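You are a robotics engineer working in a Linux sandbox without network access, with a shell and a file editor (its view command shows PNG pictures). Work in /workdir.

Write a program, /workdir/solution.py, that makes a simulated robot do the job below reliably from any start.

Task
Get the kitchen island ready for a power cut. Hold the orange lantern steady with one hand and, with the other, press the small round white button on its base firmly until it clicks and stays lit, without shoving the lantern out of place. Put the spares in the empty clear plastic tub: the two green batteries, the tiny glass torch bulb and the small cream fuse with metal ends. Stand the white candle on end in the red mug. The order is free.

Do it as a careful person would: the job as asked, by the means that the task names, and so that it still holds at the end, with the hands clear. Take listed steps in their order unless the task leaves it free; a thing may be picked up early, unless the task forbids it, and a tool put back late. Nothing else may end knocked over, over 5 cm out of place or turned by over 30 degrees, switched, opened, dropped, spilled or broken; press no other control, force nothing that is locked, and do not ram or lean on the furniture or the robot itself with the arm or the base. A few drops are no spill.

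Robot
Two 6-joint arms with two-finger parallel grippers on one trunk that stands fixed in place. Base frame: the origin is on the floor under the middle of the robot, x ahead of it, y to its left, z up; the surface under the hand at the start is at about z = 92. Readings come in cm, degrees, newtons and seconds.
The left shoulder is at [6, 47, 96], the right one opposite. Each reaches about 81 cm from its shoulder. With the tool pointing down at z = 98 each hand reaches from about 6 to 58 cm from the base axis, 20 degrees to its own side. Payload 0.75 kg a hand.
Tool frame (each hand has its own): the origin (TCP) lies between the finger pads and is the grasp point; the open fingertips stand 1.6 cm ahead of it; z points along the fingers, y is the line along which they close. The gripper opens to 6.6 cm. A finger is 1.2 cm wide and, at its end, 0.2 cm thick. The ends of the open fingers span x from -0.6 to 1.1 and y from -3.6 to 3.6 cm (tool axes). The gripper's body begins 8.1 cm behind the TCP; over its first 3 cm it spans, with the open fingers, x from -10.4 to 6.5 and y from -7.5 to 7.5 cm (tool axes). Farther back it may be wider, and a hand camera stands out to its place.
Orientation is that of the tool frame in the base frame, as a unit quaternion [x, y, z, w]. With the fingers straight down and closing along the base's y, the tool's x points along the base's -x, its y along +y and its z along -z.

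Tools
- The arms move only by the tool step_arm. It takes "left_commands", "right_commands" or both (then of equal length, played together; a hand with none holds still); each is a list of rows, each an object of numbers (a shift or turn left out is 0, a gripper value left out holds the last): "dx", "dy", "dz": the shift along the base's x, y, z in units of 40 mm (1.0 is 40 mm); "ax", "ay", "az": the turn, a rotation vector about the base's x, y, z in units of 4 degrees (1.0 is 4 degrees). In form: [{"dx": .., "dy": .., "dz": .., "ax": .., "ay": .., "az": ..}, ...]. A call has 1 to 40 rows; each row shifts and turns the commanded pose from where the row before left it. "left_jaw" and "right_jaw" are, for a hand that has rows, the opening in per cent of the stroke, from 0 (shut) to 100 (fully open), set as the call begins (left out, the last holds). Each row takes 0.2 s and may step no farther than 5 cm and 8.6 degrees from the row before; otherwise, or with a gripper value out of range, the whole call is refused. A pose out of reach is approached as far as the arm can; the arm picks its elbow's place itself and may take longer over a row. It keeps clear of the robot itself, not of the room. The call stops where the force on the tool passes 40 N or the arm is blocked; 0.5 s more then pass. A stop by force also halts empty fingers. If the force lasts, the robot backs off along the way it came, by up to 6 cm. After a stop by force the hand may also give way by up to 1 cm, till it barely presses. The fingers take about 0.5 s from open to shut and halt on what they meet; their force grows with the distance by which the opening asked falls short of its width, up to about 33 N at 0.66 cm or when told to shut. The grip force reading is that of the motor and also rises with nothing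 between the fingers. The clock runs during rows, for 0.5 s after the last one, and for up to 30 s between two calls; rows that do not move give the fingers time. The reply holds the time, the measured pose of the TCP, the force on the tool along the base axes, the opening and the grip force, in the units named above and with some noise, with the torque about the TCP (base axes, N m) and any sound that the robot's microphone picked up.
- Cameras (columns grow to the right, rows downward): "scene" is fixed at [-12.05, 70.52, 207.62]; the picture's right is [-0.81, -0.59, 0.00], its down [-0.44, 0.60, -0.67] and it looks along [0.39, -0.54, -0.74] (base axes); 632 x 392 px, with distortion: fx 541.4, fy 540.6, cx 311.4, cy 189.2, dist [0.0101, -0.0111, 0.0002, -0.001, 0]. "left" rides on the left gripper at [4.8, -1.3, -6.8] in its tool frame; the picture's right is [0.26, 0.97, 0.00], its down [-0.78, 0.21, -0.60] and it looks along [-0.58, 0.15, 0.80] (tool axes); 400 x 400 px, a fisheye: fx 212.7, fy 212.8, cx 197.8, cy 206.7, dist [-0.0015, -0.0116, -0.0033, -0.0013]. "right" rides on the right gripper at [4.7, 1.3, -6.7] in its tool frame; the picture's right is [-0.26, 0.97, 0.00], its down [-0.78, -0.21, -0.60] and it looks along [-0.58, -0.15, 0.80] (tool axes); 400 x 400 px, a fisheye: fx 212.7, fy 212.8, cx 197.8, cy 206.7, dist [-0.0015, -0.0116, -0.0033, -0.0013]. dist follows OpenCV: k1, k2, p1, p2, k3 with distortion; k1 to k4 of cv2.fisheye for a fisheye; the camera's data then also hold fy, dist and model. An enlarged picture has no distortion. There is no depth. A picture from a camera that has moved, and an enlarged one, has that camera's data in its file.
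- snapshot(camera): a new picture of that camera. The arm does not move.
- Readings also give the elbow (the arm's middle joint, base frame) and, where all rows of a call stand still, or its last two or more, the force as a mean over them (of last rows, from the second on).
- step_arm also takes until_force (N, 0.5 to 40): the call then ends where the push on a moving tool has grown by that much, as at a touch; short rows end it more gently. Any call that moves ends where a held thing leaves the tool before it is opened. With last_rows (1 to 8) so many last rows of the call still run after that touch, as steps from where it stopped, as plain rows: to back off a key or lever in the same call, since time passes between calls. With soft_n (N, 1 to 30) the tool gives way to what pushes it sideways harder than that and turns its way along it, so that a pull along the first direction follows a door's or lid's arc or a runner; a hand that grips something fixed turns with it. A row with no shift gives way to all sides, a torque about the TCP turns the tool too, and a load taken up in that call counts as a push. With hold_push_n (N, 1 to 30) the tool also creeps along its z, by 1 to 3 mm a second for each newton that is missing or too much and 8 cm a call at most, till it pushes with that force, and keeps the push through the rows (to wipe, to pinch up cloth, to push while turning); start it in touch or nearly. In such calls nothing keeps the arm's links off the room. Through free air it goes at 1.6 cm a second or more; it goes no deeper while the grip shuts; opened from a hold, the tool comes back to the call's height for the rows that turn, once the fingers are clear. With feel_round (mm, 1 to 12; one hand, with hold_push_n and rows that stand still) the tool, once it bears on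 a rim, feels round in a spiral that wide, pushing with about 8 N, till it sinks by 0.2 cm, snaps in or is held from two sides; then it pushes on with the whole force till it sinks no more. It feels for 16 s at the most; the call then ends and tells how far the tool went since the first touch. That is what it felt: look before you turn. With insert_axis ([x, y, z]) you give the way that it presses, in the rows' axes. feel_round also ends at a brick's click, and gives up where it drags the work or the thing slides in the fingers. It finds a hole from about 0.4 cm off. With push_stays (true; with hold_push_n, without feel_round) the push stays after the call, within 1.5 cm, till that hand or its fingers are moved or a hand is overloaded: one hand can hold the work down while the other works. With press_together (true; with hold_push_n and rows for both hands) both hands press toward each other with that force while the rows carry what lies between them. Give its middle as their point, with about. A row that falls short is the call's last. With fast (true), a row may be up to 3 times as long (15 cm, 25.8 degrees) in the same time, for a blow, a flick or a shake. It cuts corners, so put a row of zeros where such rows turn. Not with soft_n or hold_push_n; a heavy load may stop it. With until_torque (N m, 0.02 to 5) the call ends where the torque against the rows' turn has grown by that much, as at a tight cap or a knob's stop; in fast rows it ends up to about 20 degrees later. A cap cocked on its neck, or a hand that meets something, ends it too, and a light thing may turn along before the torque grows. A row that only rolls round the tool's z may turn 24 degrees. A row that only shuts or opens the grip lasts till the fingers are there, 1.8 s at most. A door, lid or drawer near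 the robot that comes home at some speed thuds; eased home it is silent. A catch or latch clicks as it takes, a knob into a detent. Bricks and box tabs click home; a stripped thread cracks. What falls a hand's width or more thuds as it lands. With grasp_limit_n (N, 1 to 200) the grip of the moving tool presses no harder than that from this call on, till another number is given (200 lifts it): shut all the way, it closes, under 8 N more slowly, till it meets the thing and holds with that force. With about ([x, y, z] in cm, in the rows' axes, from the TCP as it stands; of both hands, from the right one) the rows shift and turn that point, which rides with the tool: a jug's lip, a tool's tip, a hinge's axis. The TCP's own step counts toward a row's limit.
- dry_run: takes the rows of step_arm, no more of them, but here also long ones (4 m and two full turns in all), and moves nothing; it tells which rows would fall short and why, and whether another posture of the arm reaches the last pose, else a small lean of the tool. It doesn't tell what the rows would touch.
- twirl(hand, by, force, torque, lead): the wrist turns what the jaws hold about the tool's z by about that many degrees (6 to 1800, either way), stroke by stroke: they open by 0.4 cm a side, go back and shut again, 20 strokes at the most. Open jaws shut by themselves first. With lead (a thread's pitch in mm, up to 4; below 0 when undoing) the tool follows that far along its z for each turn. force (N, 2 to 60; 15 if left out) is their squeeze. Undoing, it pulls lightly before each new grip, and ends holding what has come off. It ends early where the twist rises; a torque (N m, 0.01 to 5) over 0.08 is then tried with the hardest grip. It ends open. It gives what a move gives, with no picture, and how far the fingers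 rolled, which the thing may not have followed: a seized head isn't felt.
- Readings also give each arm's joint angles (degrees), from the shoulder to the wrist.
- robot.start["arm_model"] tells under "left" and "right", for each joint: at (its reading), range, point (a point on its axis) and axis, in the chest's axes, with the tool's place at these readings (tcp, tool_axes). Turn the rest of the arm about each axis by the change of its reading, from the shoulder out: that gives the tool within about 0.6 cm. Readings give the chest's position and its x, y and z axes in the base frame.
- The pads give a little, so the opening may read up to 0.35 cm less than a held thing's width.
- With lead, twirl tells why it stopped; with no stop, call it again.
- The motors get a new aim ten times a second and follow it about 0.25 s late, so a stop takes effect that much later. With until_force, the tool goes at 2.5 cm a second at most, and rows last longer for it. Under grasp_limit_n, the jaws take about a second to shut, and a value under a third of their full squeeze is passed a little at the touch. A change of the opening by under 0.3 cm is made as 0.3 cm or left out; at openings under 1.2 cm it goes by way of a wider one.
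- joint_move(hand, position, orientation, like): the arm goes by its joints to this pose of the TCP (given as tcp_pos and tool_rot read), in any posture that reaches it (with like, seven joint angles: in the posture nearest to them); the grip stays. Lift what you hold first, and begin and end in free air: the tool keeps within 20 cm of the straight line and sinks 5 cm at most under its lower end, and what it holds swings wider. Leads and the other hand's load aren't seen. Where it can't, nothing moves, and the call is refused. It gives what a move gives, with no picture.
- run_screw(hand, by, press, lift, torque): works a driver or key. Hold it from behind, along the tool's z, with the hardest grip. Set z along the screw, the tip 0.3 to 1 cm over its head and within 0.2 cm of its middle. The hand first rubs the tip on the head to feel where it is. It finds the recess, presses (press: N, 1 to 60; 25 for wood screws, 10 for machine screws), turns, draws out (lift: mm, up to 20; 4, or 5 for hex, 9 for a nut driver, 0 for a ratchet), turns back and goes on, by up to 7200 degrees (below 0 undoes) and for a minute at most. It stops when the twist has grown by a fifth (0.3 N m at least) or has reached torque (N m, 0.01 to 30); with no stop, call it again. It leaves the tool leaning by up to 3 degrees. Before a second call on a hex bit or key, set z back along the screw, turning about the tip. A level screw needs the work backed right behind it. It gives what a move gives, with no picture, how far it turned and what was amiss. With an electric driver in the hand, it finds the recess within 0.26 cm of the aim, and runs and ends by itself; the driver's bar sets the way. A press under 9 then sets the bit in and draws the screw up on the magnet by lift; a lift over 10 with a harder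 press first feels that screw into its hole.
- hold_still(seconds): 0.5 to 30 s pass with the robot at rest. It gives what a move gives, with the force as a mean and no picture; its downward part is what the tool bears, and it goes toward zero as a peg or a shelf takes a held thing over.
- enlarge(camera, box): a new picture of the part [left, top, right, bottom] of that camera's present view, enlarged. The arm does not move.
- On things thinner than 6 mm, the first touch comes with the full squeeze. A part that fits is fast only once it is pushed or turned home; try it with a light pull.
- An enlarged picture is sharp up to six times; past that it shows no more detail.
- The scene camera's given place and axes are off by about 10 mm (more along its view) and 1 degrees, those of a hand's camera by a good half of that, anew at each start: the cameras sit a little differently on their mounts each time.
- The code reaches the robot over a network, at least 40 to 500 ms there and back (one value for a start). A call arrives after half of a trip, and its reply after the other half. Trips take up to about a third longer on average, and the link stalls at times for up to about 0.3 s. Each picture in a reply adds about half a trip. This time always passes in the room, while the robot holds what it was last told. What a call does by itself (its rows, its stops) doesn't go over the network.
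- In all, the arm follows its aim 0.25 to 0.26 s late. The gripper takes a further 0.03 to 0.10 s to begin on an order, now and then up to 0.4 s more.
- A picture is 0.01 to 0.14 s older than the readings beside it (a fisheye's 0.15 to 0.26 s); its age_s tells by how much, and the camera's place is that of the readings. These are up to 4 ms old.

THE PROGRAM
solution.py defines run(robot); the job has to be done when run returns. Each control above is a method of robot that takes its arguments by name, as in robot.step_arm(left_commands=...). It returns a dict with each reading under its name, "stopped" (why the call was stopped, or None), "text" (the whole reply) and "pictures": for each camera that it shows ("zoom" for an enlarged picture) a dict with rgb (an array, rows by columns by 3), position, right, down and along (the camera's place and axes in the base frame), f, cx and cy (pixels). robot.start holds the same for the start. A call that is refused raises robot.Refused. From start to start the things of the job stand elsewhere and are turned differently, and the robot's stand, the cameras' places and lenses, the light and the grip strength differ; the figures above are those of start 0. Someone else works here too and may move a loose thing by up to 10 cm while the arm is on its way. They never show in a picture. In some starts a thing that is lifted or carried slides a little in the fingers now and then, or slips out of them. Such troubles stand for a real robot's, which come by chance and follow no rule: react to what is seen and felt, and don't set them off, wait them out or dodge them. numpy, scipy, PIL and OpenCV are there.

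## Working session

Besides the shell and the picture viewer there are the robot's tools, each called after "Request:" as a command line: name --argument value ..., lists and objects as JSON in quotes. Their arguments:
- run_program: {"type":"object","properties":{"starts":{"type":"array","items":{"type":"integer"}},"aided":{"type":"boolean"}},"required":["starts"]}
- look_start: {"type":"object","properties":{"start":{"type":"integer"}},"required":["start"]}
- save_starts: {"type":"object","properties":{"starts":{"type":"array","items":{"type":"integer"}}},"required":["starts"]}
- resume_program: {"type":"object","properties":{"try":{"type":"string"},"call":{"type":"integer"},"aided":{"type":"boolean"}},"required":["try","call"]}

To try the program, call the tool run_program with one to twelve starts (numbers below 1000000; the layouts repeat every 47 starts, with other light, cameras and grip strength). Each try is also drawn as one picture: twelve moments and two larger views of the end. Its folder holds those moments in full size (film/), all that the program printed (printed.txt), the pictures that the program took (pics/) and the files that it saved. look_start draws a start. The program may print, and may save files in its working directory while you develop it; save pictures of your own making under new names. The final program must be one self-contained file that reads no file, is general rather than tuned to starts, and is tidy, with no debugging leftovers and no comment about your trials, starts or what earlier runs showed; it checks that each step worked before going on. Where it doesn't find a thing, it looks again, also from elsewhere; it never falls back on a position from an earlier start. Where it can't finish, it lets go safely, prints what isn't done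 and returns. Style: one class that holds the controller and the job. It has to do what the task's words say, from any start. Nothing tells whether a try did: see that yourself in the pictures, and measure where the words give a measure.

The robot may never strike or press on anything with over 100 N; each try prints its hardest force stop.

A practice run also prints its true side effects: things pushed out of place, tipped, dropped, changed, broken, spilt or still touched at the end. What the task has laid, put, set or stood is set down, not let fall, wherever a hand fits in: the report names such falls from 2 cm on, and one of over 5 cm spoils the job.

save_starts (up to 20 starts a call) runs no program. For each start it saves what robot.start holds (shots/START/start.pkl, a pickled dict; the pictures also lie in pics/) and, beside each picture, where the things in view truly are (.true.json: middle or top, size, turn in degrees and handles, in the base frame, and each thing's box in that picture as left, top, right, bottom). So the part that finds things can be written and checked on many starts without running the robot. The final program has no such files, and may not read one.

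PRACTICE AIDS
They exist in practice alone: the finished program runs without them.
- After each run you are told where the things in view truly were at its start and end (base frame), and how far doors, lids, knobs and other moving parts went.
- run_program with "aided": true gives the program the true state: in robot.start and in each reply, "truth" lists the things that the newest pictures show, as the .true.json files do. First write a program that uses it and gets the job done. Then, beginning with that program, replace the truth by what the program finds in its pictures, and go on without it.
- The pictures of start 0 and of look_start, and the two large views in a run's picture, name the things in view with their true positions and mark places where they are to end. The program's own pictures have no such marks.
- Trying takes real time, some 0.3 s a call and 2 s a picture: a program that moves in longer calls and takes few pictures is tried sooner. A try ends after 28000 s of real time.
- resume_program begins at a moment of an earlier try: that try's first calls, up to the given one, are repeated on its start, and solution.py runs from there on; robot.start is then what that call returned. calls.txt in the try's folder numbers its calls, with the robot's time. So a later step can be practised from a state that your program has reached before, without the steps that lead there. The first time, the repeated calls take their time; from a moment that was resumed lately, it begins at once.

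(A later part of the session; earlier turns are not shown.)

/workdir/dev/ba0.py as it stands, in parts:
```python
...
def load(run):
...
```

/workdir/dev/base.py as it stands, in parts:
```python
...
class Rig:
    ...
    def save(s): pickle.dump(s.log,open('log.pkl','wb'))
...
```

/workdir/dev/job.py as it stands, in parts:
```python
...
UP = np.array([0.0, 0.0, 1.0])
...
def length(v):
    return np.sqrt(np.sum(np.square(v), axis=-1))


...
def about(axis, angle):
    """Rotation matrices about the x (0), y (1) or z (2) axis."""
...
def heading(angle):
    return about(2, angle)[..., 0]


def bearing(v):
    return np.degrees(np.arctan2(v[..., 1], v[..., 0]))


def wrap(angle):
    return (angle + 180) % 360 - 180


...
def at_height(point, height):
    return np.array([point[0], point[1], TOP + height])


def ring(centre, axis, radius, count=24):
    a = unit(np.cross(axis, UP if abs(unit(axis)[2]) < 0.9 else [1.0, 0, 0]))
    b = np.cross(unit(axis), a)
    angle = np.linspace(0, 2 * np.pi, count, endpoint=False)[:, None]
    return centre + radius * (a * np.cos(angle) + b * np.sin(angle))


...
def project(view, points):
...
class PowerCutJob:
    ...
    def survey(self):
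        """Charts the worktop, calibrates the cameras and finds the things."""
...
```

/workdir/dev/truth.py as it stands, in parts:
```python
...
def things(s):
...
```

```bash
cd /workdir && cat src/40_ctrl.py src/50_see.py src/99_run.py solution.py dev/harness.py dev/build.sh dev/truth.py; cat runs/008_start2/log.txt | head -80
```

```text
# ----------------------------------------------------------------- the job

class PowerCutJob:
    """Drives both arms, keeps track of the things and does the job."""

    def __init__(self, robot):
        self.robot, self.reply = robot, robot.start
        self.random = np.random.default_rng(0)
        self.arms = [make_arm(name, robot.start) for name in ("left", "right")]
        for arm in self.arms:
            camera, (tcp, tool) = make_view(robot.start["pictures"][arm.name]), self.read_pose(arm)
            arm.lens, arm.lens_axes = (camera.position - tcp) @ tool, tool.T @ camera.axes
        self.scene_error = np.zeros(6)
        self.chart = np.zeros(CHART_SHAPE, np.float32)
        self.edge = WORK_LOW[0]
        self.views, self.things, self.clutter = [], [], []

    # -- readings

    def call(self, control, **arguments):
        reply = getattr(self.robot, control)(**arguments)
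        if "left_tcp_pos" in reply:
            self.reply = reply
        return reply

    def other(self, arm):
        return self.arms[arm is self.arms[0]]

    def width(self, arm):
        return self.reply[f"{arm.name}_width"]

    def read_pose(self, arm):
        return (np.array(self.reply[f"{arm.name}_tcp_pos"]),
                Rotation.from_quat(self.reply[f"{arm.name}_tool_rot"]).as_matrix())

    def read_joints(self, arm, pose=None):
        """The motors' angles, refined by the tool's pose, which reads more finely."""
        q = np.array(self.reply[f"{arm.name}_joint angles"])[arm.joints] * arm.sense
        fine = inverse(arm, *(pose or self.read_pose(arm)), np.sign(q[4]))
        return fine if np.abs(fine - q).max() < 1.0 else q

    def joints(self, arm):
        return self.read_joints(arm) + arm.offsets

    def pose(self, arm, q=None):
        """The best estimate of the tool's true pose."""
        tcp, tool = forward(arm, self.joints(arm) if q is None else q)
        return tcp + arm.slip[:3], turn(arm.slip[3:]) @ tool

    def solve(self, arm, tcp, tool, branch):
        return inverse(arm, tcp - arm.slip[:3], turn(-arm.slip[3:]) @ tool, branch)

    # -- moving

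    def send(self, arm, aims, rest=1, **options):
        """Leads the aim through some joint angles, the first of which it is at."""
        tcp, tool = forward(arm, np.array(aims))
        steps = np.hstack([np.diff(tcp, axis=0), turn_between(tool[:-1], tool[1:])]) if len(aims) > 1 else []
        rows = []
        for step in steps:
            parts = int(max(length(step[:3]) / 4.8, length(step[3:]) / 8.3)) + 1
            rows += [dict(zip(("dx", "dy", "dz", "ax", "ay", "az"), (step / 4 / parts).tolist()))] * parts
        rows += [{"dx": 0.0}] * rest
        for first in range(0, len(rows), 40):
            reply = self.call("step_arm", **{f"{arm.name}_commands": rows[first:first + 40]}, **options)
            if reply["stopped"]:
                raise Setback(f"the {arm.name} arm was stopped: {reply['stopped']}")
        return reply

    def drive(self, arm, path, pace=2.8, **options):
        """Follows a path of joint angles at some cm a row, leading each joint by its friction."""
        last = turned = self.joints(arm)
        aims = [last - arm.offsets + trail(arm, last, arm.way)]
        for goal in path:
            tcp, tool = forward(arm, np.linspace(last, goal, 9))
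            extent = max(length(np.diff(tcp, axis=0)).sum(), length(turn_between(tool[:-1], tool[1:])).sum() / 2.4,
                         np.abs(goal - last).max() / 2.8)
            for q in np.linspace(last, goal, int(extent / pace) + 2)[1:]:
                clear = np.abs(q - turned) > 0.08
                arm.way, turned = np.where(clear, np.sign(q - turned), arm.way), np.where(clear, q, turned)
                aims.append(q - arm.offsets + trail(arm, q, arm.way))
            last = goal
        return self.send(arm, aims, **options)

    def line(self, arm, q, tcp, tool, count=None):
        """Joint angles along the straight way from a posture to a tool pose."""
        start, facing = self.pose(arm, q)
        swing = turn_between(facing, tool)
        count = count or int(max(length(tcp - start), length(swing) / 3)) + 1
        share = np.linspace(0, 1, count + 1)[1:, None]
        return self.solve(arm, start + share * (tcp - start), turn(share * swing) @ facing, np.sign(q[4]))

    def glide(self, arm, tcp, tool=None, pace=1.0, within=0.15):
        """Moves the tool straight to a pose and corrects what the soft joints leave over."""
        tool = self.pose(arm)[1] if tool is None else tool
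        for _ in range(4):
            here = self.joints(arm)
            path = self.line(arm, here, tcp, tool)
            if np.abs(np.diff(np.vstack([here, path]), axis=0)).max() > 25:
                raise Setback(f"the {arm.name} arm cannot move straight there")
            self.drive(arm, path, pace)
            reached, facing = self.pose(arm)
            if length(reached - tcp) < within and length(turn_between(facing, tool)) < 8 * within:
                break

    def set_jaw(self, arm, opening, force=200):
        """Opens or shuts a gripper and gives the width it comes to."""
        self.send(arm, [self.joints(arm)], rest=6 if force < 200 else 3, grasp_limit_n=force,
                  **{f"{arm.name}_jaw": float(np.clip(100 * opening / STROKE, 0, 100))})
        arm.opening = self.width(arm)
        return arm.opening

    # -- planning

    def solids(self, arm, without=(), surface=True):
        """All that an arm has to keep clear of."""
        other = self.other(arm)
        solids = arm_solids(other, self.joints(other)) + self.clutter + [worktop] * surface
        for thing in self.things:
            if not any(thing is left_out for left_out in without):
                solids += thing_solids(thing)
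        return solids

    def gap(self, arm, q, solids, opening=None):
        """The least gap that postures leave to the solids and to the arm itself."""
        centres, radii = arm_spheres(arm, q, arm.opening if opening is None else opening, arm.load)
        return np.minimum(clearance(centres, radii, solids), own_gap(arm, q, centres, radii) + 1.5)

    def route(self, arm, goal, margin=2.5):
        """A clear path of straight legs in joint space, or None."""
        start, solids = self.joints(arm), self.solids(arm)
        ends = np.array([start, goal])
        end_tcps, end_gaps = forward(arm, ends)[0], self.gap(arm, ends, solids)

        def clear(a, b):
            q = np.linspace(a, b, int(np.abs(b - a).max() / 2.5) + 3)
            tcp = forward(arm, q)[0]
            away = length(tcp[:, None] - end_tcps)
            needed = np.minimum(margin, (end_gaps - 0.3 + 0.12 * away).min(1))
            inward = np.minimum(self.edge + 4, (end_tcps[:, 0] - 1 + 0.2 * away).min(1))
            over = tcp[:, 0] > (inward if arm.load is not None else 10)
            return over.all() and (self.gap(arm, q, solids) > needed).all()

        if clear(start, goal):
            return [goal]
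        weights = np.array([2.0, 1.5, 1.2, 0.5, 0.7, 0.3])
        for spread in (12, 25, 45):
            vias = start + self.random.random((500, 1)) * (goal - start) + self.random.normal(0, spread, (500, 6)) / weights
            vias = vias[comfort(arm, vias) > 0]
            vias = vias[self.gap(arm, vias, solids) > margin]
            vias = vias[np.argsort(length(weights * (vias - start)) + length(weights * (vias - goal)))][:70]
            reached, reaching = [], []
            for via in vias:
                out, back = clear(start, via), clear(via, goal)
                if out and back:
                    return [via, goal]
                reached, reaching = reached + [via] * out, reaching + [via] * back
            for a in reached[:6]:
                for b in reaching[:6]:
                    if clear(a, b):
                        return [a, b, goal]
        return None

    def travel(self, arm, goal):
        """Moves an arm to a posture by a clear way."""
        path = self.route(arm, goal)
        if path is None:
            raise Setback(f"the {arm.name} arm has no clear way")
        self.drive(arm, path)
        if np.abs(self.joints(arm) - goal).max() > 8:
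            motor = goal - arm.offsets
            tcp, tool = forward(arm, motor)
            self.call("joint_move", hand=arm.name, position=tcp.tolist(),
                      orientation=Rotation.from_matrix(tool).as_quat().tolist(),
                      like=np.insert(motor * arm.sense, 2, 0).tolist())

    def postures(self, arm, tcp, tool):
        """For each tool pose, the more comfortable of the wrist's two postures, and its comfort."""
        both = np.array([self.solve(arm, tcp, tool, branch) for branch in (1, -1)])
        ease = comfort(arm, both)
        bent_down = (ease[0] > 3) & (np.abs(both[0, ..., 3]) < 125) | (ease[0] >= ease[1])
        return np.where(bent_down[..., None], both[0], both[1]), np.where(bent_down, ease[0], ease[1])

    def effort(self, arm, q):
        """A small cost for postures far from the present one."""
        return np.abs(q - self.joints(arm)) @ [1, 1, 1, 1, 1, 0.6] / 100 + (q[..., 4] * self.joints(arm)[4] < 0)

    def rest_posture(self, arm):
        """The folded posture that hides least of the worktop from the scene camera."""
        swings = np.sign(arm.shoulder[1]) * np.arange(-15, 91, 15)
        postures = np.array([[swing, -35, 95, 0, 100, 0] for swing in swings], float)
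        camera = self.robot.start["pictures"]["scene"]["position"]
        rays = unit(plane_grid(WORK_LOW, (WORK_HIGH - WORK_LOW).astype(int) // 4, cell=4).reshape(-1, 3) - camera)
        centres, radii = arm_spheres(arm, postures, STROKE)
        miss = length(np.cross((centres - camera)[:, :, None], rays)) - radii[:, None]
        return postures[np.argmin((miss < 2).any(1).sum(1) + np.abs(swings) / 15)]

    def park(self, arm):
        goal = self.rest_posture(arm)
        if np.abs(self.joints(arm) - goal).max() > 12:
            self.travel(arm, goal)

    # -- seeing

    def mask_arms(self, view, own=None):
        """Marks the robot's arms as hiding the room, then takes the view's colour balance."""
        for arm in self.arms:
            q = self.joints(arm)
            centres, radii = arm_spheres(arm, q, arm.opening, arm.load)
            if arm is own:
                tcp, tool = self.pose(arm)
                for side in (-1, 1):
                    paint(view.seen, project(view, tcp + finger_outline(side, arm.opening) @ tool.T), 0)
                first = len(radii) - (0 if arm.load is None else len(arm.load))
                centres, radii = np.vstack([centres[:8], centres[first:]]), np.r_[radii[:8], radii[first:]]
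            for centre, radius in zip(centres, radii + 0.6 * (arm is not own)):
                if unit(centre - view.position) @ view.axes[:, 2] > 0.3:
                    paint(view.seen, project(view, ring(centre, centre - view.position, 1.15 * radius, 12)), 0)
        if view.model == "fisheye":
            rows, cols = np.indices(view.seen.shape)
            off_centre = np.hypot(cols - view.centre[0], rows - view.centre[1])
            view.seen[(off_centre > view.focal[0]) | (rows > view.centre[1] + 0.58 * view.focal[1])] = 0
        view.seen = grow(view.seen, -2)
        view.white = worktop_colour(view)
        return view

    def scene_picture(self, picture):
        return moved(make_view(picture), self.scene_error)

    def scene_view(self, points, detail=0.09):
        """One view of some points, joined from enlargements that resolve detail cm."""
        whole = self.scene_picture(self.robot.start["pictures"]["scene"])
        size = np.array(whole.rgb.shape[1::-1])
        zoom = np.clip(np.median(length(points - whole.position)) / whole.focal[0] / detail, 1.2, 5.8)
        pixels = np.clip(project(whole, points.reshape(-1, 3)), 0, size - 1)
        pixels = pixels[((pixels > 0) & (pixels < size - 1)).all(1)]
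        if len(pixels) < 3:
            return None
        tile, low, high = size / zoom, pixels.min(0) - 2, pixels.max(0) + 2
        tiles = []
        for top in spaced(low[1], high[1], tile[1]):
            row = pixels[(pixels[:, 1] >= top) & (pixels[:, 1] <= top + tile[1]), 0]
            for left in spaced(row.min() - 2, row.max() + 2, tile[0]) if len(row) else ():
                corner = np.clip([left, top], 0, size - tile)
                box = np.round(np.r_[corner, corner + tile]).astype(int).tolist()
                tiles.append(self.scene_picture(self.call("enlarge", camera="scene", box=box)["pictures"]["zoom"]))
        return self.mask_arms(tiles[0] if len(tiles) == 1 else mosaic(tiles, whole))

    def hand_picture(self, arm, picture):
        """A hand camera's picture, placed where the camera is thought to be."""
        view = make_view(picture)
        read_tool = view.axes @ arm.lens_axes.T
        view.motors = self.read_joints(arm, (view.position - read_tool @ arm.lens, read_tool))
        tcp, tool = self.pose(arm, view.motors + arm.offsets)
        view.position, view.axes = tcp + tool @ (arm.lens + arm.lens_error), tool @ arm.lens_axes
        view.arm, view.points = arm, None
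        return self.mask_arms(view, arm)

    def tool_of(self, view):
        """The tool's pose, from the pose of its camera."""
        tool = view.axes @ view.arm.lens_axes.T
        return view.position - tool @ (view.arm.lens + view.arm.lens_error), tool

    def learn_pose(self, view):
        """Refits an arm's joint offsets to all its registered views, and keeps what the newest leaves over."""
        arm = view.arm
        arm.fixes.append((view.motors, *self.tool_of(view)))
        motors, tcps, tools = (np.array(part) for part in zip(*arm.fixes))

        def misfit(offsets):
            tcp, tool = forward(arm, motors + offsets)
            return np.hstack([tcps - tcp, turn_between(tool, tools)])

        arm.offsets = least_squares(lambda offsets: np.r_[(misfit(offsets) / POSE_SPREAD).ravel(), offsets / JOINT_SPREAD],
                                    arm.offsets, loss="soft_l1").x
        arm.slip = misfit(arm.offsets)[-1]

    def extend_chart(self, view):
        """Adds what a view shows of the grain where the chart has none yet."""
        found = grain(view)
        if found is not None:
            window, points, _, pattern, _ = found
            steep = length((points - view.position)[..., :2]) < (view.position[2] - TOP) * (2.2 if view.model is None else 1.2)
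            self.chart[window] = np.where((self.chart[window] == 0) & steep, pattern, self.chart[window])

    def snap(self, arm):
        """Takes a hand picture and, where the chart allows, corrects the hand's pose by it."""
        view = self.hand_picture(arm, self.call("snapshot", camera=arm.name)["pictures"][arm.name])
        fixed = register(self.chart, view, 1.0 if len(arm.fixes) > 2 else 2.5)
        if fixed is None:
            return view
        self.learn_pose(fixed)
        if fixed.position[2] > TOP + 14:
            self.extend_chart(fixed)
        return fixed

    def vantage(self, arm, point, distance, toward=-UP, slant=30, without=()):
        """A posture from which the hand camera sees a point well, looking roughly along toward, or None."""
        count = 2500
        rays = unit(toward + self.random.normal(0, np.radians(slant) / 1.5, (count, 3)))
        beside_fingers = unit(arm.lens_axes @ [0, -0.42, 1])
        tools = frame(rays, self.random.normal(size=(count, 3))) @ frame(beside_fingers, [0, 1.0, 0]).T
        lenses = point - rays * distance * self.random.uniform(0.9, 1.25, (count, 1))
        q, ease = self.postures(arm, lenses - tools @ arm.lens, tools)
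        cost = length(rays - toward) * 60 / slant + self.effort(arm, q) + 0.1 * np.maximum(12 - ease, 0)
        solids = self.solids(arm, without, surface=False)
        for i in [i for i in np.argsort(cost) if ease[i] > 2][:150]:
            sight = np.linspace(point - 2.5 * rays[i], lenses[i], 25)
            if clearance(sight, 0, solids) > 0.7 and self.gap(arm, q[i], self.solids(arm)) > 3:
                return q[i]
        return None

    def look_at(self, arm, point, distance, **options):
        """Brings a hand camera to see a point and takes a picture, or gives None."""
        posture = self.vantage(arm, point, distance, **options)
        if posture is None:
            return None
        self.travel(arm, posture)
        return self.snap(arm)

    # -- the first survey

    def survey(self):
        """Charts the worktop, calibrates the cameras and finds the things."""
        glimpses = [self.hand_picture(arm, self.robot.start["pictures"][arm.name]) for arm in self.arms]
        for arm in self.arms:
            folded = self.rest_posture(arm)
            self.drive(arm, [np.r_[self.joints(arm)[0], folded[1:]], folded])
        scene = self.scene_view(plane_grid(WORK_LOW, (WORK_HIGH - WORK_LOW).astype(int) // 2 + 1, cell=2))
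        self.extend_chart(scene)
        self.edge = front_edge(self.chart)
        self.find_lantern(scene)
        views = [register(self.chart, view, 3.0) for view in glimpses]
        for arm, glimpse, first in zip(self.arms, glimpses, views[:]):
            if first is not None:
                self.learn_pose(first)
            own = [glimpse]
            for inward, aside in ((18, 42), (17, 22), (9, 6)):
                spot = at_height([self.edge + inward, aside * np.sign(arm.shoulder[1])], 0)
                own.append(self.look_at(arm, spot, 30))
            self.park(arm)
            own = [view for view in own if view is not None]
            self.calibrate_lens(arm, own)
            views += own[1:]
        self.views = self.calibrate_scene(scene, [view for view in views if view is not None and view.points is not None])

    def calibrate_lens(self, arm, views):
        """Finds where the hand camera truly sits on its hand."""
        for _ in range(3):
            in_tool = [SimpleNamespace(**{**vars(view), "position": arm.lens, "axes": arm.lens_axes}) for view in views]
            error = camera_offset(in_tool, arm.opening)
            if error is not None:
                arm.lens_error = error
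                return
            spot = at_height([self.edge + 8, arm.shoulder[1] * self.random.uniform(0.7, 1.1)], 0)
            views = views + [view for view in [self.look_at(arm, spot, 18)] if view is not None]
        raise Setback(f"the {arm.name} camera does not show the fingertips")

    def calibrate_scene(self, scene, views):
        """Fits the scene camera's pose to the hand views, redraws the chart and gives all views anew."""
        picks = [np.linspace(0, len(view.points) - 1, 40).astype(int) for view in views]

        def placed(values):
            camera, result = moved(scene, values[:6]), []
            for i, view in enumerate(views):
                arm, first = view.arm, 6 + 6 * (view.arm is self.arms[1])
                tcp, tool = forward(arm, view.motors + values[first:first + 6])
                rays = (view.points[picks[i]] - scene.position) @ scene.axes @ camera.axes.T
                lens = SimpleNamespace(**{**vars(view), "position": tcp + tool @ (arm.lens + arm.lens_error),
                                          "axes": tool @ arm.lens_axes})
                result.append((moved(lens, values[18 + 6 * i:24 + 6 * i]),
                               camera.position + rays * (TOP - camera.position[2]) / rays[:, 2:]))
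            return result

        spread = np.r_[np.ones(6), JOINT_SPREAD, JOINT_SPREAD, np.tile(POSE_SPREAD, len(views))]

        def misfit(values):
            errors = [project(view, points) - view.pixels[pick] for (view, points), pick in zip(placed(values), picks)]
            return np.r_[np.ravel(errors) / 0.7, values / spread]

        start = np.r_[np.zeros(6), self.arms[0].offsets, self.arms[1].offsets, np.zeros(6 * len(views))]
        values = least_squares(misfit, start, method="lm", x_scale=spread, max_nfev=12 * len(start)).x
        self.scene_error = values[:6]
        scene, views = moved(scene, values[:6]), [view for view, _ in placed(values)]
        self.chart[:] = 0
        for arm in self.arms:
            arm.fixes = []
        for view in [scene] + views:
            self.extend_chart(view)
        for view in views:
            self.learn_pose(view)
        self.edge = front_edge(self.chart)
        return [scene] + views


def run(robot):
    PowerCutJob(robot).run()
import sys; sys.path.insert(0,'/workdir/dev')
from job import *
import harness, pickle
class J(PowerCutJob):
    def find_lantern(s,scene):
        t=[t for t in s.robot.start['truth'] if t['name']=='wind-up lantern'][0]
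        s.things=[make_thing('lantern',t['centre'])]
    def travel(s,arm,goal):
        q0=s.joints(arm); super().travel(arm,goal); print('travel',arm.name,np.round(q0),np.round(goal),'err',s.joints(arm)-goal)
    def snap(s,arm):
        p=s.pose(arm)[0]; v=super().snap(arm); print('snap',arm.name,None if v.points is None else len(v.points),s.pose(arm)[0]-p,'off',arm.offsets,'slip',arm.slip); return v
def body(robot):
    j=J(robot); j.survey()
    print('scene',j.scene_error,'edge',j.edge,[(a.lens_error,a.offsets,a.slip) for a in j.arms])
    for v in j.views: v.cues={}
    pickle.dump(dict(views=j.views,chart=j.chart.astype(np.float16),edge=j.edge,arms=j.arms,scene_error=j.scene_error),open('survey.pkl','wb'))
def run(robot): harness.main(robot,body)
"""Development only: records every call, and replays records."""
import pickle, sys, time, traceback, contextlib, numpy as np
np.set_printoptions(suppress=True,linewidth=200,precision=2)
class Recorder:
    def __init__(s,robot): s._r=robot; s.start=robot.start; s.Refused=robot.Refused; s.log=[('start',{},robot.start)]; s.t=0
    def __getattr__(s,name):
        if name[0]=='_': raise AttributeError(name)
        def call(**k):
            try: r=getattr(s._r,name)(**k)
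            except s.Refused as e: s.log.append((name,k,{'refused':str(e)})); print('   REFUSED',name,e); raise
            s.log.append((name,k,r)); s.t=r.get('time',s.t)
            if r.get('stopped'): print('   STOPPED',len(s.log)-1,r['stopped'])
            for a in r:
                if 'sound' in a or 'hear' in a: print('   SOUND',len(s.log)-1,a,r[a])
            return r
        return call
class End(BaseException): pass
class Replay:
    class Refused(Exception): pass
    def __init__(s,run,stop=None): s.log=pickle.load(open(run+'/log.pkl','rb')); s.start=s.log[0][2]; s.n=0; s.stop=stop or len(s.log)
    def __getattr__(s,name):
        if name[0]=='_': raise AttributeError(name)
        def call(**k):
            s.n+=1
            if s.n>=min(s.stop,len(s.log)): raise End('end')
            n,kk,r=s.log[s.n]
            if n!=name: raise End(f'diverged at {s.n}: {name} vs {n}')
            if 'refused' in r: raise s.Refused(r['refused'])
            return r
        return call
def main(robot,body):
    rec=Recorder(robot); t0=time.time()
    with open('log.txt','w',buffering=1) as f, contextlib.redirect_stdout(f):
        try: body(rec)
        except Exception: traceback.print_exc(file=f); err=traceback.format_exc()[-300:]
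        else: err=''
        print('real time',round(time.time()-t0),'cpu',round(time.process_time()))
    pickle.dump(rec.log,open('log.pkl','wb'))
    if err: print(err)
#!/bin/bash
cat /workdir/src/[0-9]*.py > /workdir/dev/job.py && python3 -m py_compile /workdir/dev/job.py
import json,os
def things(s):
    T=[]
    for c in ('scene','left','right'):
        f=f'/workdir/shots/{s}/pics/000_{c}.true.json'
        if not os.path.exists(f): continue
        for t in json.load(open(f))['things']:
            if not any(u['name']==t['name'] and u['centre']==t['centre'] for u in T): T.append(t)
    return T
travel left [  3. -36.  94.  -6. 102.   1.] [ 1. -8. 81. -8. 97. -1.] err [ 0.09  0.07 -0.03 -0.63 -0.25  0.15]
snap left 181 [-0.58 -0.34 -0.37] off [ 3.27 -1.43 -0.45 -6.59  2.71  1.16] slip [-0.4  -0.03 -0.08 -0.16  0.04  0.06]
travel left [ 1. -9. 81. -9. 96. -1.] [ -24.   14.   62.  -12.   95. -107.] err [ 0.3  -0.44  0.88 -0.66 -0.4   0.54]
snap left 170 [ 0.89 -1.18  0.28] off [ 3.13 -1.03 -1.08 -6.76  2.93  0.89] slip [ 0.42 -0.99  0.16 -0.22  0.72 -0.01]
travel left [ -23.   14.   62.  -13.   95. -106.] [ -47.   16.   59.   -8.   92. -111.] err [-0.21  0.33 -0.59  0.64  0.5  -0.58]
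snap left 171 [-0.62 -0.01  0.09] off [ 2.61 -0.78 -1.54 -6.81  3.06  0.31] slip [ 0.07 -0.63  0.2  -0.04  0.61 -0.05]
travel left [ -47.   16.   58.   -7.   92. -112.] [  0. -35.  95.   0. 100.   0.] err [ 0.44  0.19 -0.36  0.11  0.82  0.88]
travel right [-57. -34.  95.  -1.  99.  -1.] [ 5.  1. 76.  2. 97. -7.] err [ 0.42  0.38 -0.74 -0.62  0.38 -0.22]
snap right 189 [ 0.12 -1.29  0.21] off [ 1.35  0.96 -0.22 -0.29 -0.74 -2.33] slip [ 0.1  -0.49  0.09  0.36  0.03 -0.01]
travel right [ 4.  1. 75.  2. 97. -8.] [26.  2. 72.  7. 94. -6.] err [-0.26 -0.07  0.25  0.39 -0.02 -0.19]
snap right 151 [ 0.38 -0.14  0.12] off [ 0.48  0.99 -0.37  0.02 -0.67 -3.1 ] slip [ 0.22 -0.2   0.14  0.19  0.17  0.05]
travel right [24.  2. 72.  8. 94. -7.] [ 43.  -1.  72.   9.  92. -19.] err [ 0.03  0.05 -0.19 -0.31  0.06 -0.27]
snap right 113 [ 0.29 -0.03  0.13] off [ 0.2   1.07 -0.57  0.17 -0.53 -3.31] slip [ 0.4  -0.15  0.21  0.06  0.28  0.02]
travel right [ 43.  -1.  71.   9.  92. -20.] [-60. -35.  95.   0. 100.   0.] err [-0.85  0.03  0.    0.14  0.45 -0.09]
scene [-1.2  -0.39  0.55 -0.24 -0.33 -0.22] edge 22.22 [(array([ 1.28, -0.3 , -1.36]), array([ 2.35, -0.55,  1.09, -6.71,  0.19,  0.62]), array([-0.09,  0.14,  0.07, -0.12,  0.35, -0.04])), (array([-0.13, -0.45, -0.03]), array([ 0.11, -0.3 ,  0.76, -0.02, -0.52, -3.25]), array([-0.06, -0.1 ,  0.05,  0.1 ,  0.19,  0.08]))]
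real time 79 cpu 7
```

```bash
cd /workdir && sed -i 's/return over.all() and (self.gap(arm, q, solids) > needed).all()/return bool(over.all() and (self.gap(arm, q, solids) > needed).all())/' src/40_ctrl.py && dev/build.sh && cat > dev/showsurvey.py <<'EOF'
import sys,pickle; sys.path.insert(0,'/workdir/dev')
from job import *
import truth
from PIL import Image
run=sys.argv[1]; s=int(run.split('start')[1].strip('/'))%47
D=pickle.load(open(run+'/survey.pkl','rb'))
T=truth.things(s)
ims=[]
for v in D['views']:
    im=np.clip(v.rgb,0,255).astype(np.uint8).copy()
    im[v.seen==0]=im[v.seen==0]//2+np.array([60,0,0],np.uint8)
    for t in T:
        p=project(v,np.array(t['centre'],float))
        if np.abs(p).max()<3000: cv2.drawMarker(im,tuple(np.round(p).astype(int).tolist()),(255,0,255),cv2.MARKER_CROSS,9,1)
    ims.append(im)
sc=ims[0]; k=1600/sc.shape[1]; sc=cv2.resize(sc,None,fx=k,fy=k,interpolation=cv2.INTER_AREA)
rows=[sc]
h=ims[1:]
while len(h)%4: h.append(np.zeros((400,400,3),np.uint8))
for i in range(0,len(h),4): rows.append(np.hstack(h[i:i+4]))
Image.fromarray(np.vstack(rows)).save('/tmp/a.png')
Image.fromarray(np.clip(128+50*D['chart'].astype(np.float32),0,255).astype(np.uint8)).save('/tmp/b.png')
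EOF
python3 dev/showsurvey.py runs/008_start2
```

```text
(no output)
```

View /tmp/a.png

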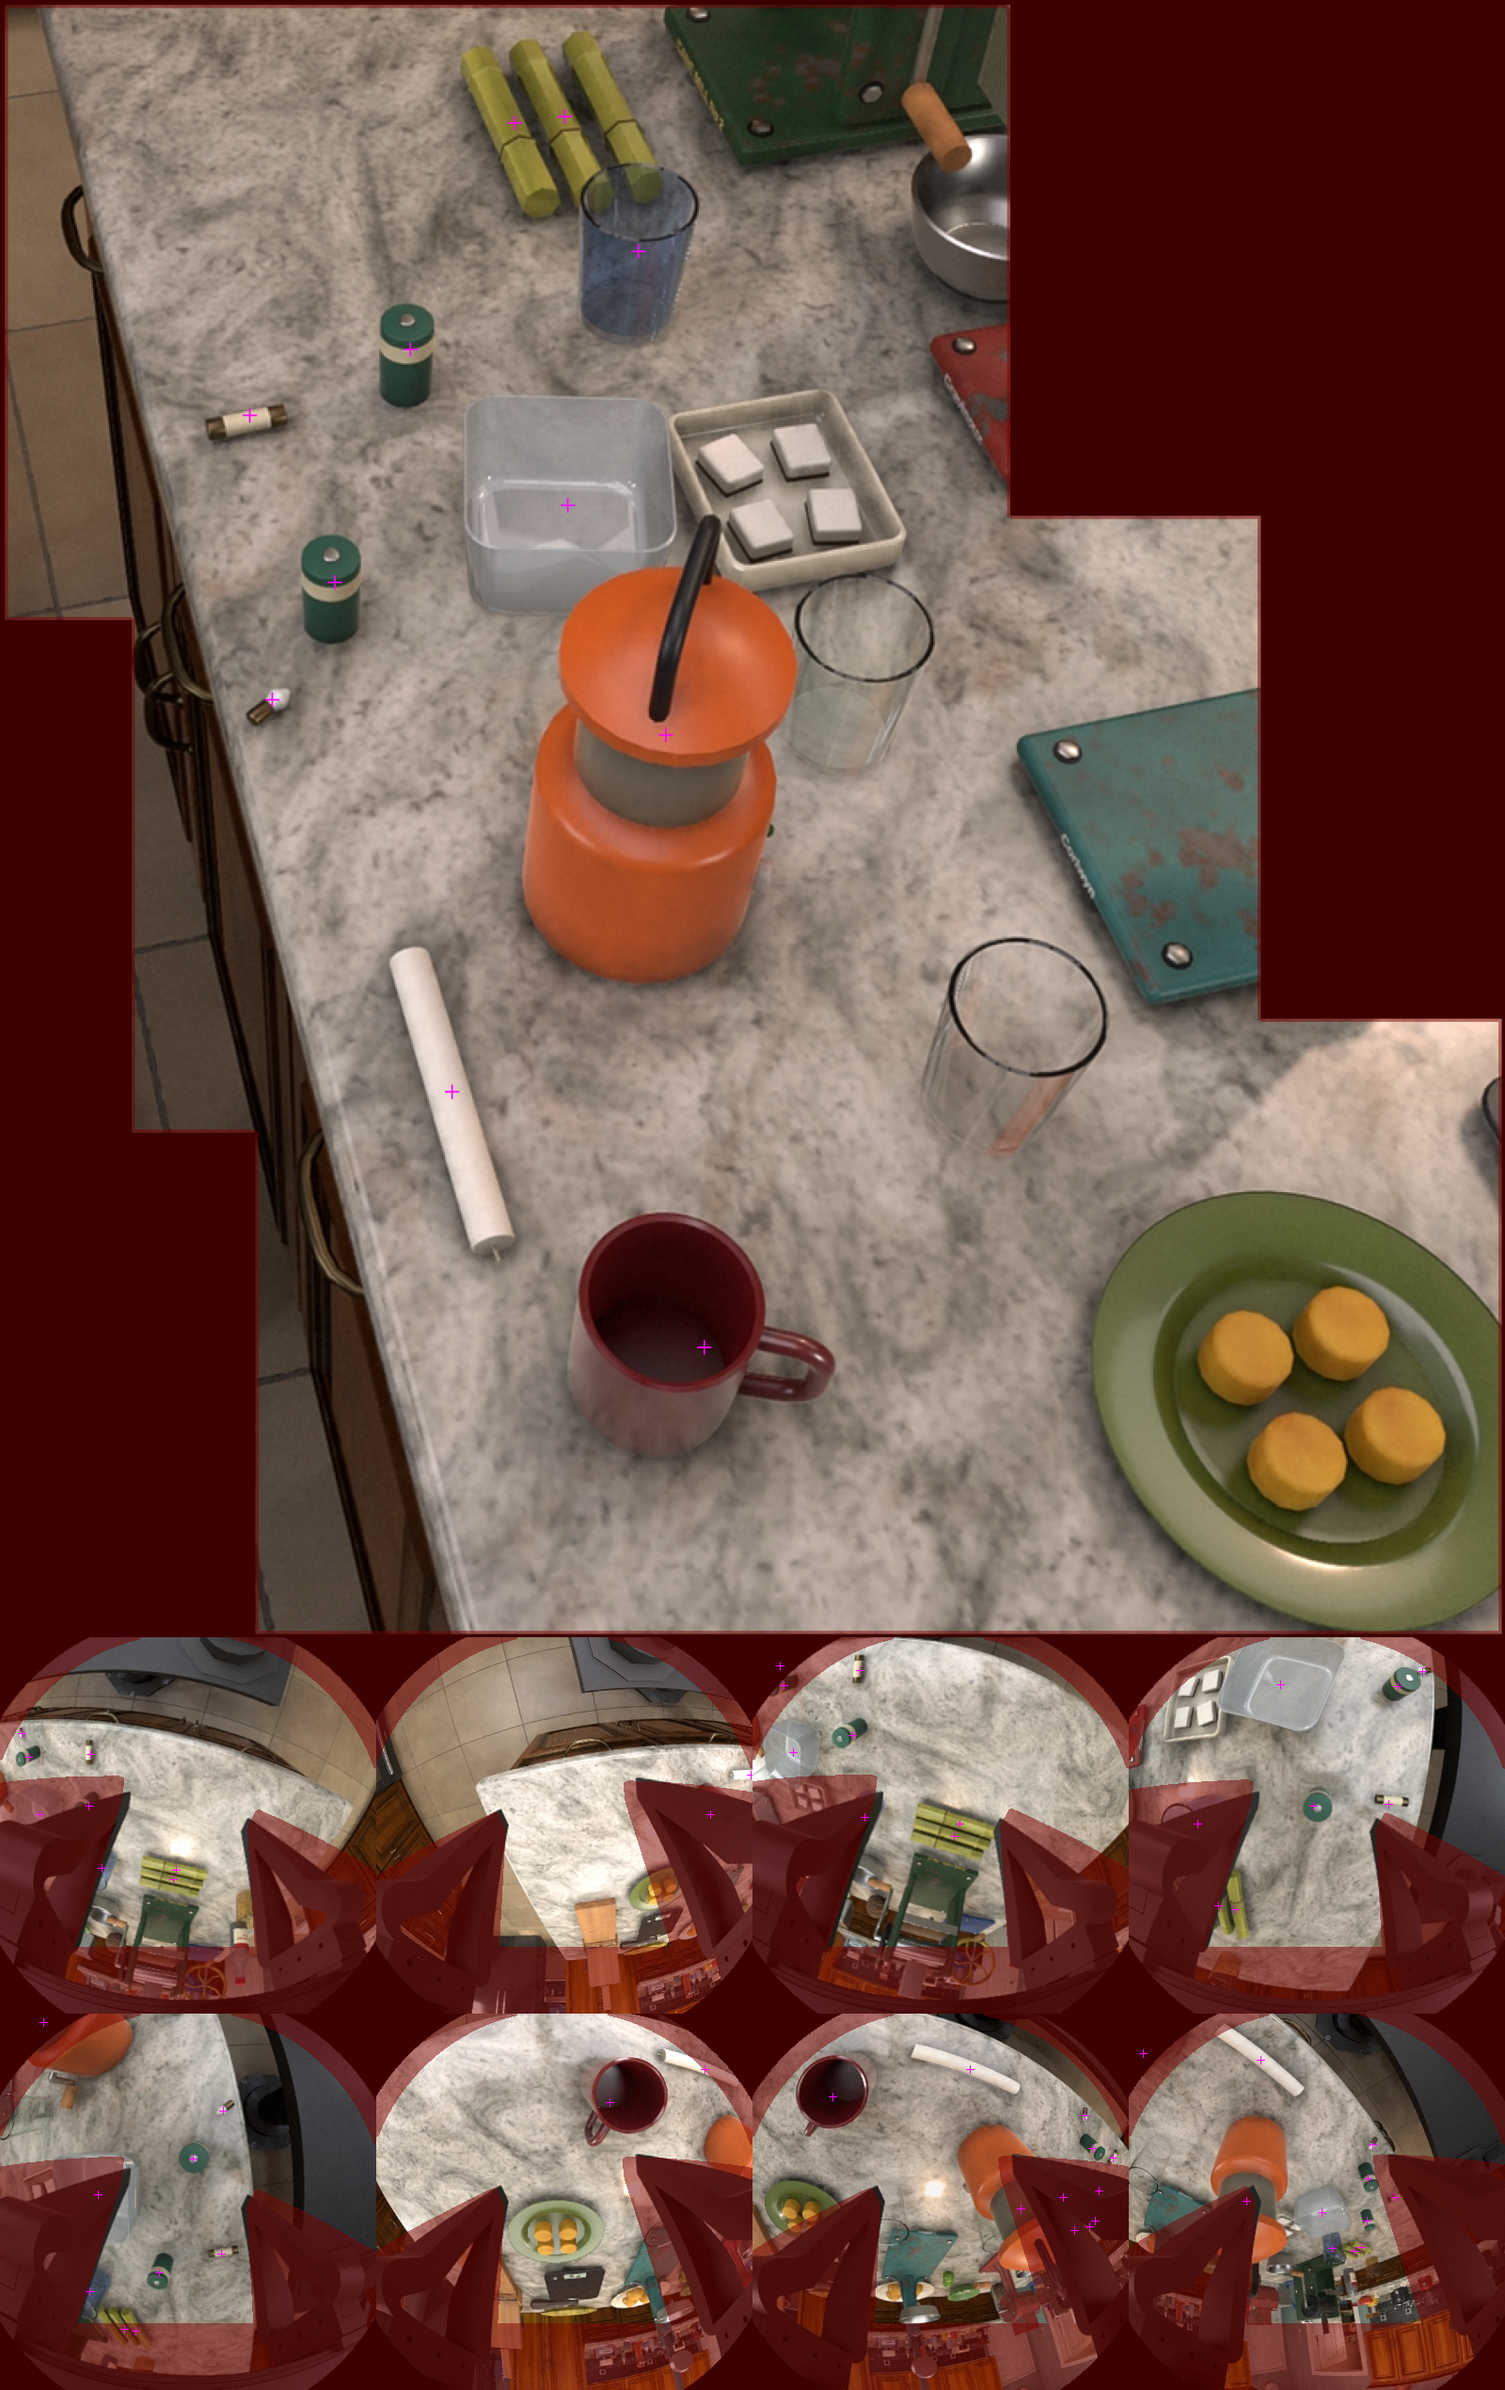

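View /tmp/b.png

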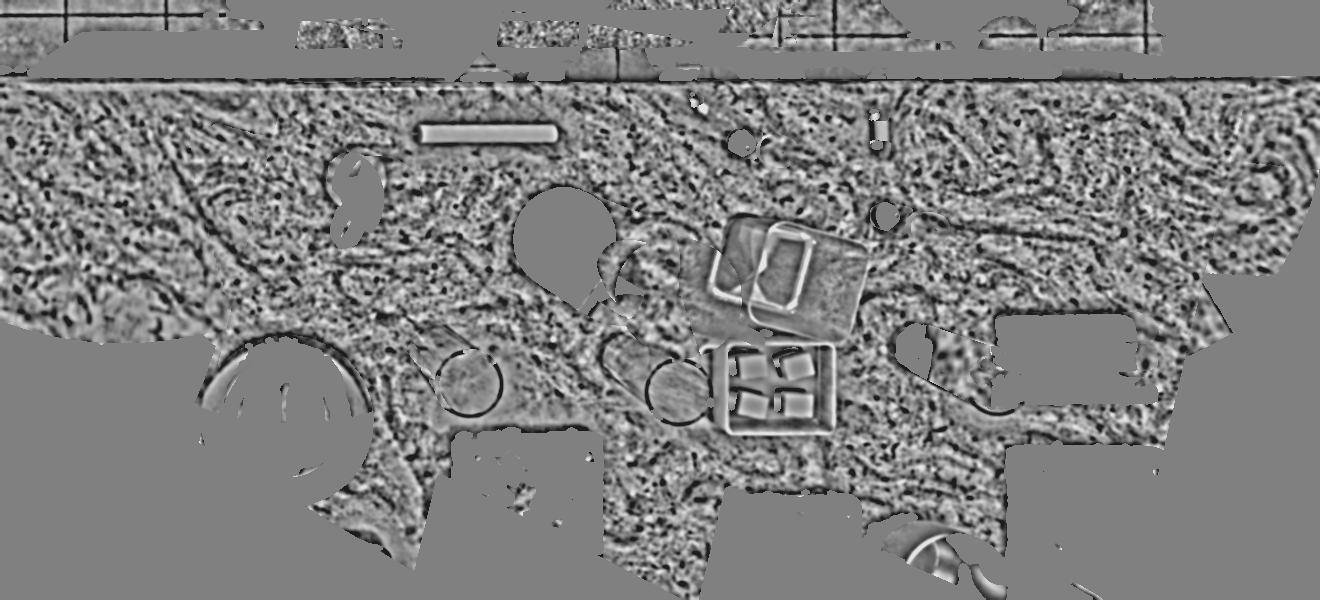

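```bash
cd /workdir && cat > /tmp/t.py <<'EOF'
import sys; sys.path.insert(0,'/workdir/dev')
from job import *
import truth
print('s   x    y   yaw  dL  dR | angle of button normal from direction to L, R shoulder | tub d, bearing-rel-crank')
for s in range(34):
    T=truth.things(s)
    l=[t for t in T if t['name']=='wind-up lantern']
    if not l: print(s,'none'); continue
    l=l[0]; yaw=l['yaw']; c=np.array(l['centre'])-heading(yaw)*2.6
    sw=[t for t in T if t['name']=='lantern switch']
    n=yaw-90
    L=np.array([6,47,96.])-c; R=np.array([6,-47,96.])-c
    tub=[t for t in T if t['name']=='food tub']
    td=np.array(tub[0]['centre'])-c if tub else np.zeros(3)
    print(f"{s:2d} {c[0]:5.1f} {c[1]:5.1f} {yaw:5.0f} {length(L[:2]):4.0f} {length(R[:2]):4.0f} | {wrap(n-bearing(L)):5.0f} {wrap(n-bearing(R)):5.0f} | {length(td[:2]):4.0f} {wrap(bearing(td)-yaw):5.0f}", l['size'], np.round((np.array(sw[0]['centre'])-np.array(l['centre']))@about(2,yaw),1) if sw else '')
EOF
python3 /tmp/t.py; sed -n 1,60p dev/lant.py
```

```text
s   x    y   yaw  dL  dR | angle of button normal from direction to L, R shoulder | tub d, bearing-rel-crank
 0  52.9  -6.3   166   71   62 |   -55  -145 |   23   -65 [12.0, 12.0, 26.8] [-0.1 -6.4 -8.9]
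 1  56.3  -0.7  -120   69   68 |    14   -73 |   20  -144 [12.0, 12.0, 26.8] [-0.  -6.4 -8.9]
 2  47.5 -14.3    57   74   53 |  -157   109 |   26    23 [12.0, 12.0, 26.8] 
 3  58.3  -4.2   176   73   68 |   -50  -133 |   20   -76 [12.0, 12.0, 26.8] [-0.1 -6.3 -8.9]
 4  47.1 -23.5    67   82   47 |  -143   127 |   33    14 [12.0, 12.0, 26.8] [-0.  -6.3 -8.9]
 5  50.7   9.7  -100   58   72 |    30   -62 |   22   179 [12.0, 12.0, 26.8] 
 6  63.7  -7.3   -77   79   70 |    56   -22 |   22   161 [12.0, 12.0, 26.8] 
 7  63.8   8.9   178   69   80 |   -59  -136 |   26   -69 [12.0, 12.0, 26.8] [ 0.  -6.3 -8.9]
 8  52.3  -1.1     3   67   65 |   139    48 |   28    90 [12.0, 12.0, 26.8] [-0.  -6.3 -8.9]
 9  55.2  -8.8     4   74   62 |   143    56 |   28    70 [12.0, 12.0, 26.8] [-0.  -6.3 -8.9]
10  48.6 -10.6   -44   72   56 |    99     6 |   17   116 [12.0, 12.0, 26.8] [ 0.  -6.4 -8.9]
11  57.7  -4.3  -174   73   67 |   -39  -124 |   31   -96 [12.0, 12.0, 26.8] [ 0.  -6.3 -8.9]
12  50.5 -20.5   138   81   52 |   -75  -163 |   19   -50 [12.0, 12.0, 26.8] [ 0.  -6.3 -8.9]
13  48.6  -8.5   -70   70   57 |    72   -22 |   29   154 [12.0, 12.0, 26.8] [-0.1 -6.4 -8.9]
14  60.6 -26.9   176   92   58 |   -40  -114 |   22   -46 [12.0, 12.0, 26.8] [-0.1 -6.4 -8.9]
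15  53.8  -3.3  -114   69   65 |    22   -66 |   23   175 [12.0, 12.0, 26.8] [ 0.1 -6.3 -8.9]
16  53.8 -22.3   109   84   54 |  -106   172 |   29   -27 [12.0, 12.0, 26.8] 
17  47.5 -21.5   122   80   49 |   -89  -180 |   23   -45 [12.0, 12.0, 26.8] [ 0.  -6.4 -8.9]
18  56.1 -14.7  -110   79   60 |    31   -53 |   25  -161 [12.0, 12.0, 26.8] [-0.  -6.4 -8.9]
19  52.7 -12.6    58   76   58 |  -160   112 |   20    29 [12.0, 12.0, 26.8] [-0.  -6.4 -8.9]
20  58.1   6.4  -120   66   75 |     8   -76 |   18  -153 [12.0, 12.0, 26.8] 
21  50.8 -14.6    -4   76   55 |   140    50 |   24    80 [12.0, 12.0, 26.8] [ 0.  -6.3 -8.9]
22  47.3 -15.0    66   74   52 |  -148   118 |   23    22 [12.0, 12.0, 26.8] [-0.  -6.4 -8.9]
23  47.1 -10.5    -1   71   55 |   143    47 |   16    70 [12.0, 12.0, 26.8] [ 0.  -6.3 -8.9]
24  48.9 -21.1   106   80   50 |  -106   165 |   21   -18 [12.0, 12.0, 26.8] [ 0.  -6.4 -8.9]
25  49.0  -6.9  -148   69   59 |    -7  -101 |   21  -131 [12.0, 12.0, 26.8] [ 0.  -6.4 -8.9]
26  52.5 -24.0    98   85   52 |  -115   162 |   23   -15 [12.0, 12.0, 26.8] 
27  55.6 -18.8   172   82   57 |   -45  -128 |   23   -76 [12.0, 12.0, 26.8] [-0.  -6.4 -8.9]
28  51.2 -10.4  -177   73   58 |   -35  -126 |   31   -90 [12.0, 12.0, 26.8] [-0.  -6.3 -8.9]
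29  60.0  -0.1   -35   72   71 |    96    14 |   21   111 [12.0, 12.0, 26.8] [-0.  -6.4 -8.9]
30  51.0 -22.0   146   82   51 |   -67  -153 |   31   -57 [12.0, 12.0, 26.8] [ 0.1 -6.4 -8.9]
31  59.0  -4.7  -174   74   68 |   -40  -123 |   16   -76 [12.0, 12.0, 26.8] [ 0.  -6.3 -8.9]
32  45.2  -3.2    24   64   59 |   166    66 |   22    36 [12.0, 12.0, 26.8] [ 0.  -6.4 -8.9]
33  58.9  -4.0  -174   73   68 |   -40  -123 |   25   -87 [12.0, 12.0, 26.8] [ 0.  -6.3 -8.9]
import sys; sys.path.insert(0,'/workdir/dev')
from ba0 import *
out=[]
for run in ('runs/007_start25','runs/007_start1'):
    log=pickle.load(open(run+'/log.pkl','rb')); zs=np.load(run+'/z.npy')[:6]
    c=posed([r['pictures']['zoom'] for n,k,r in log if n=='enlarge'][8],zs)
    t=[t for t in log[0][2]['truth'] if t['name']=='wind-up lantern'][0]; C=np.array(t['centre']); C[2]=92
    s=2.5; u,v=project(c,C+[0,0,13]); im=cv2.warpAffine(c['rgb'],np.array([[s,0,400-s*u],[0,s,450-s*v]]),(800,900),flags=cv2.INTER_CUBIC)
    def draw(P,col):
        for a,b in project(c,P): cv2.circle(im,(int(400+s*(a-u)),int(450+s*(b-v))),1,col,-1)
    a=np.linspace(0,2*np.pi,60); ring=lambda r,z:C+np.c_[r*np.cos(a),r*np.sin(a),z+0*a]
    for r,z in((6,0.3),(6,10),(4.3,12),(4.3,19),(5.4,20.5)): draw(ring(r,z),(0,255,255))
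    R=Rz(t['yaw']); draw(C+np.array([[x,0,26.2] for x in np.arange(-4,4.1,1)]+[[x,0,z] for x in(-4,4) for z in range(21,26)]+[[np.cos(b),-6.6,4.5+np.sin(b)] for b in a[::4]]+[[x,0,7.8] for x in(6,7,8)]+[[x,0,2.6] for x in(8,9,10,11,12)])@R.T,(0,255,0))
    out.append(im)
cv2.imwrite('dev/m.png',np.hstack(out)[...,::-1])
```

```bash
cd /workdir && cat > /tmp/t.py <<'EOF'
import sys; sys.path.insert(0,'/workdir/dev')
from job import *
import truth, collections
names=collections.Counter()
for s in range(34):
    T=truth.things(s)
    for t in T: names[t['name']]+=1
    l=[t for t in T if t['name']=='wind-up lantern']; c=[t for t in T if t['name']=='lantern crank']
    if l and c and s<12: print(s,np.round((np.array(c[0]['centre'])-l[0]['centre'])@about(2,l[0]['yaw']),1),c[0]['size'],c[0].get('tilt'))
print(names)
for t in truth.things(2): print(t)
EOF
python3 /tmp/t.py
cat > /tmp/o.py <<'EOF'
import sys,pickle; sys.path.insert(0,'/workdir/dev')
from job import *
import truth
from PIL import Image
D=pickle.load(open('runs/008_start2/survey.pkl','rb')); T=truth.things(2); v=D['views'][0]
out=[]
def crop(c,s,pts):
    u,w=project(v,c); im=cv2.warpAffine(np.clip(v.rgb,0,255).astype(np.uint8),np.array([[s,0,300-s*u],[0,s,300-s*w]]),(600,600),flags=cv2.INTER_CUBIC)
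    for a,b in project(v,pts): cv2.circle(im,(int(300+s*(a-u)),int(300+s*(b-w))),1,(255,0,255),-1)
    out.append(im)
def sq(h,r,z):
    a=np.radians(np.arange(0,360,15.)+7.5); d=np.c_[np.cos(a),np.sin(a)]
    P=np.sign(d)*(h-r)+r*d
    L=[P]+[np.c_[np.linspace(-h+r,h-r,7),np.full(7,s*h)][:,::k] for s in(-1,1) for k in (1,-1)]
    P=np.vstack(L); return np.c_[P,np.full(len(P),z)]
t=[t for t in T if t['name']=='food tub'][0]; c=at_height(t['centre'],0)
crop(c+3.5*UP,2.6,c+np.vstack([sq(5.9,1.8,7),sq(5.2,1.6,0.1)])@about(2,t['yaw']).T)
t=[t for t in T if t['name']=='red mug'][0]; c=at_height(t['centre'],0)-heading(t['yaw'])*(t['size'][0]-7.8)/2
crop(c+5*UP,2.2,np.vstack([ring(c+9*UP,UP,3.9),ring(c+9*UP,UP,3.4),ring(c,UP,3.6),c+np.array([[x,0,z] for x in(5,6,7) for z in (2,7.5)])@about(2,t['yaw']).T]))
Image.fromarray(np.hstack(out)).save('/tmp/a.png')
EOF
python3 /tmp/o.py
```

```text
Traceback (most recent call last):
  File "/tmp/t.py", line 9, in <module>
    if l and c and s<12: print(s,np.round((np.array(c[0]['centre'])-l[0]['centre'])@about(2,l[0]['yaw']),1),c[0]['size'],c[0].get('tilt'))
                                                                                                            ~~~~^^^^^^^^
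KeyError: 'size'
```

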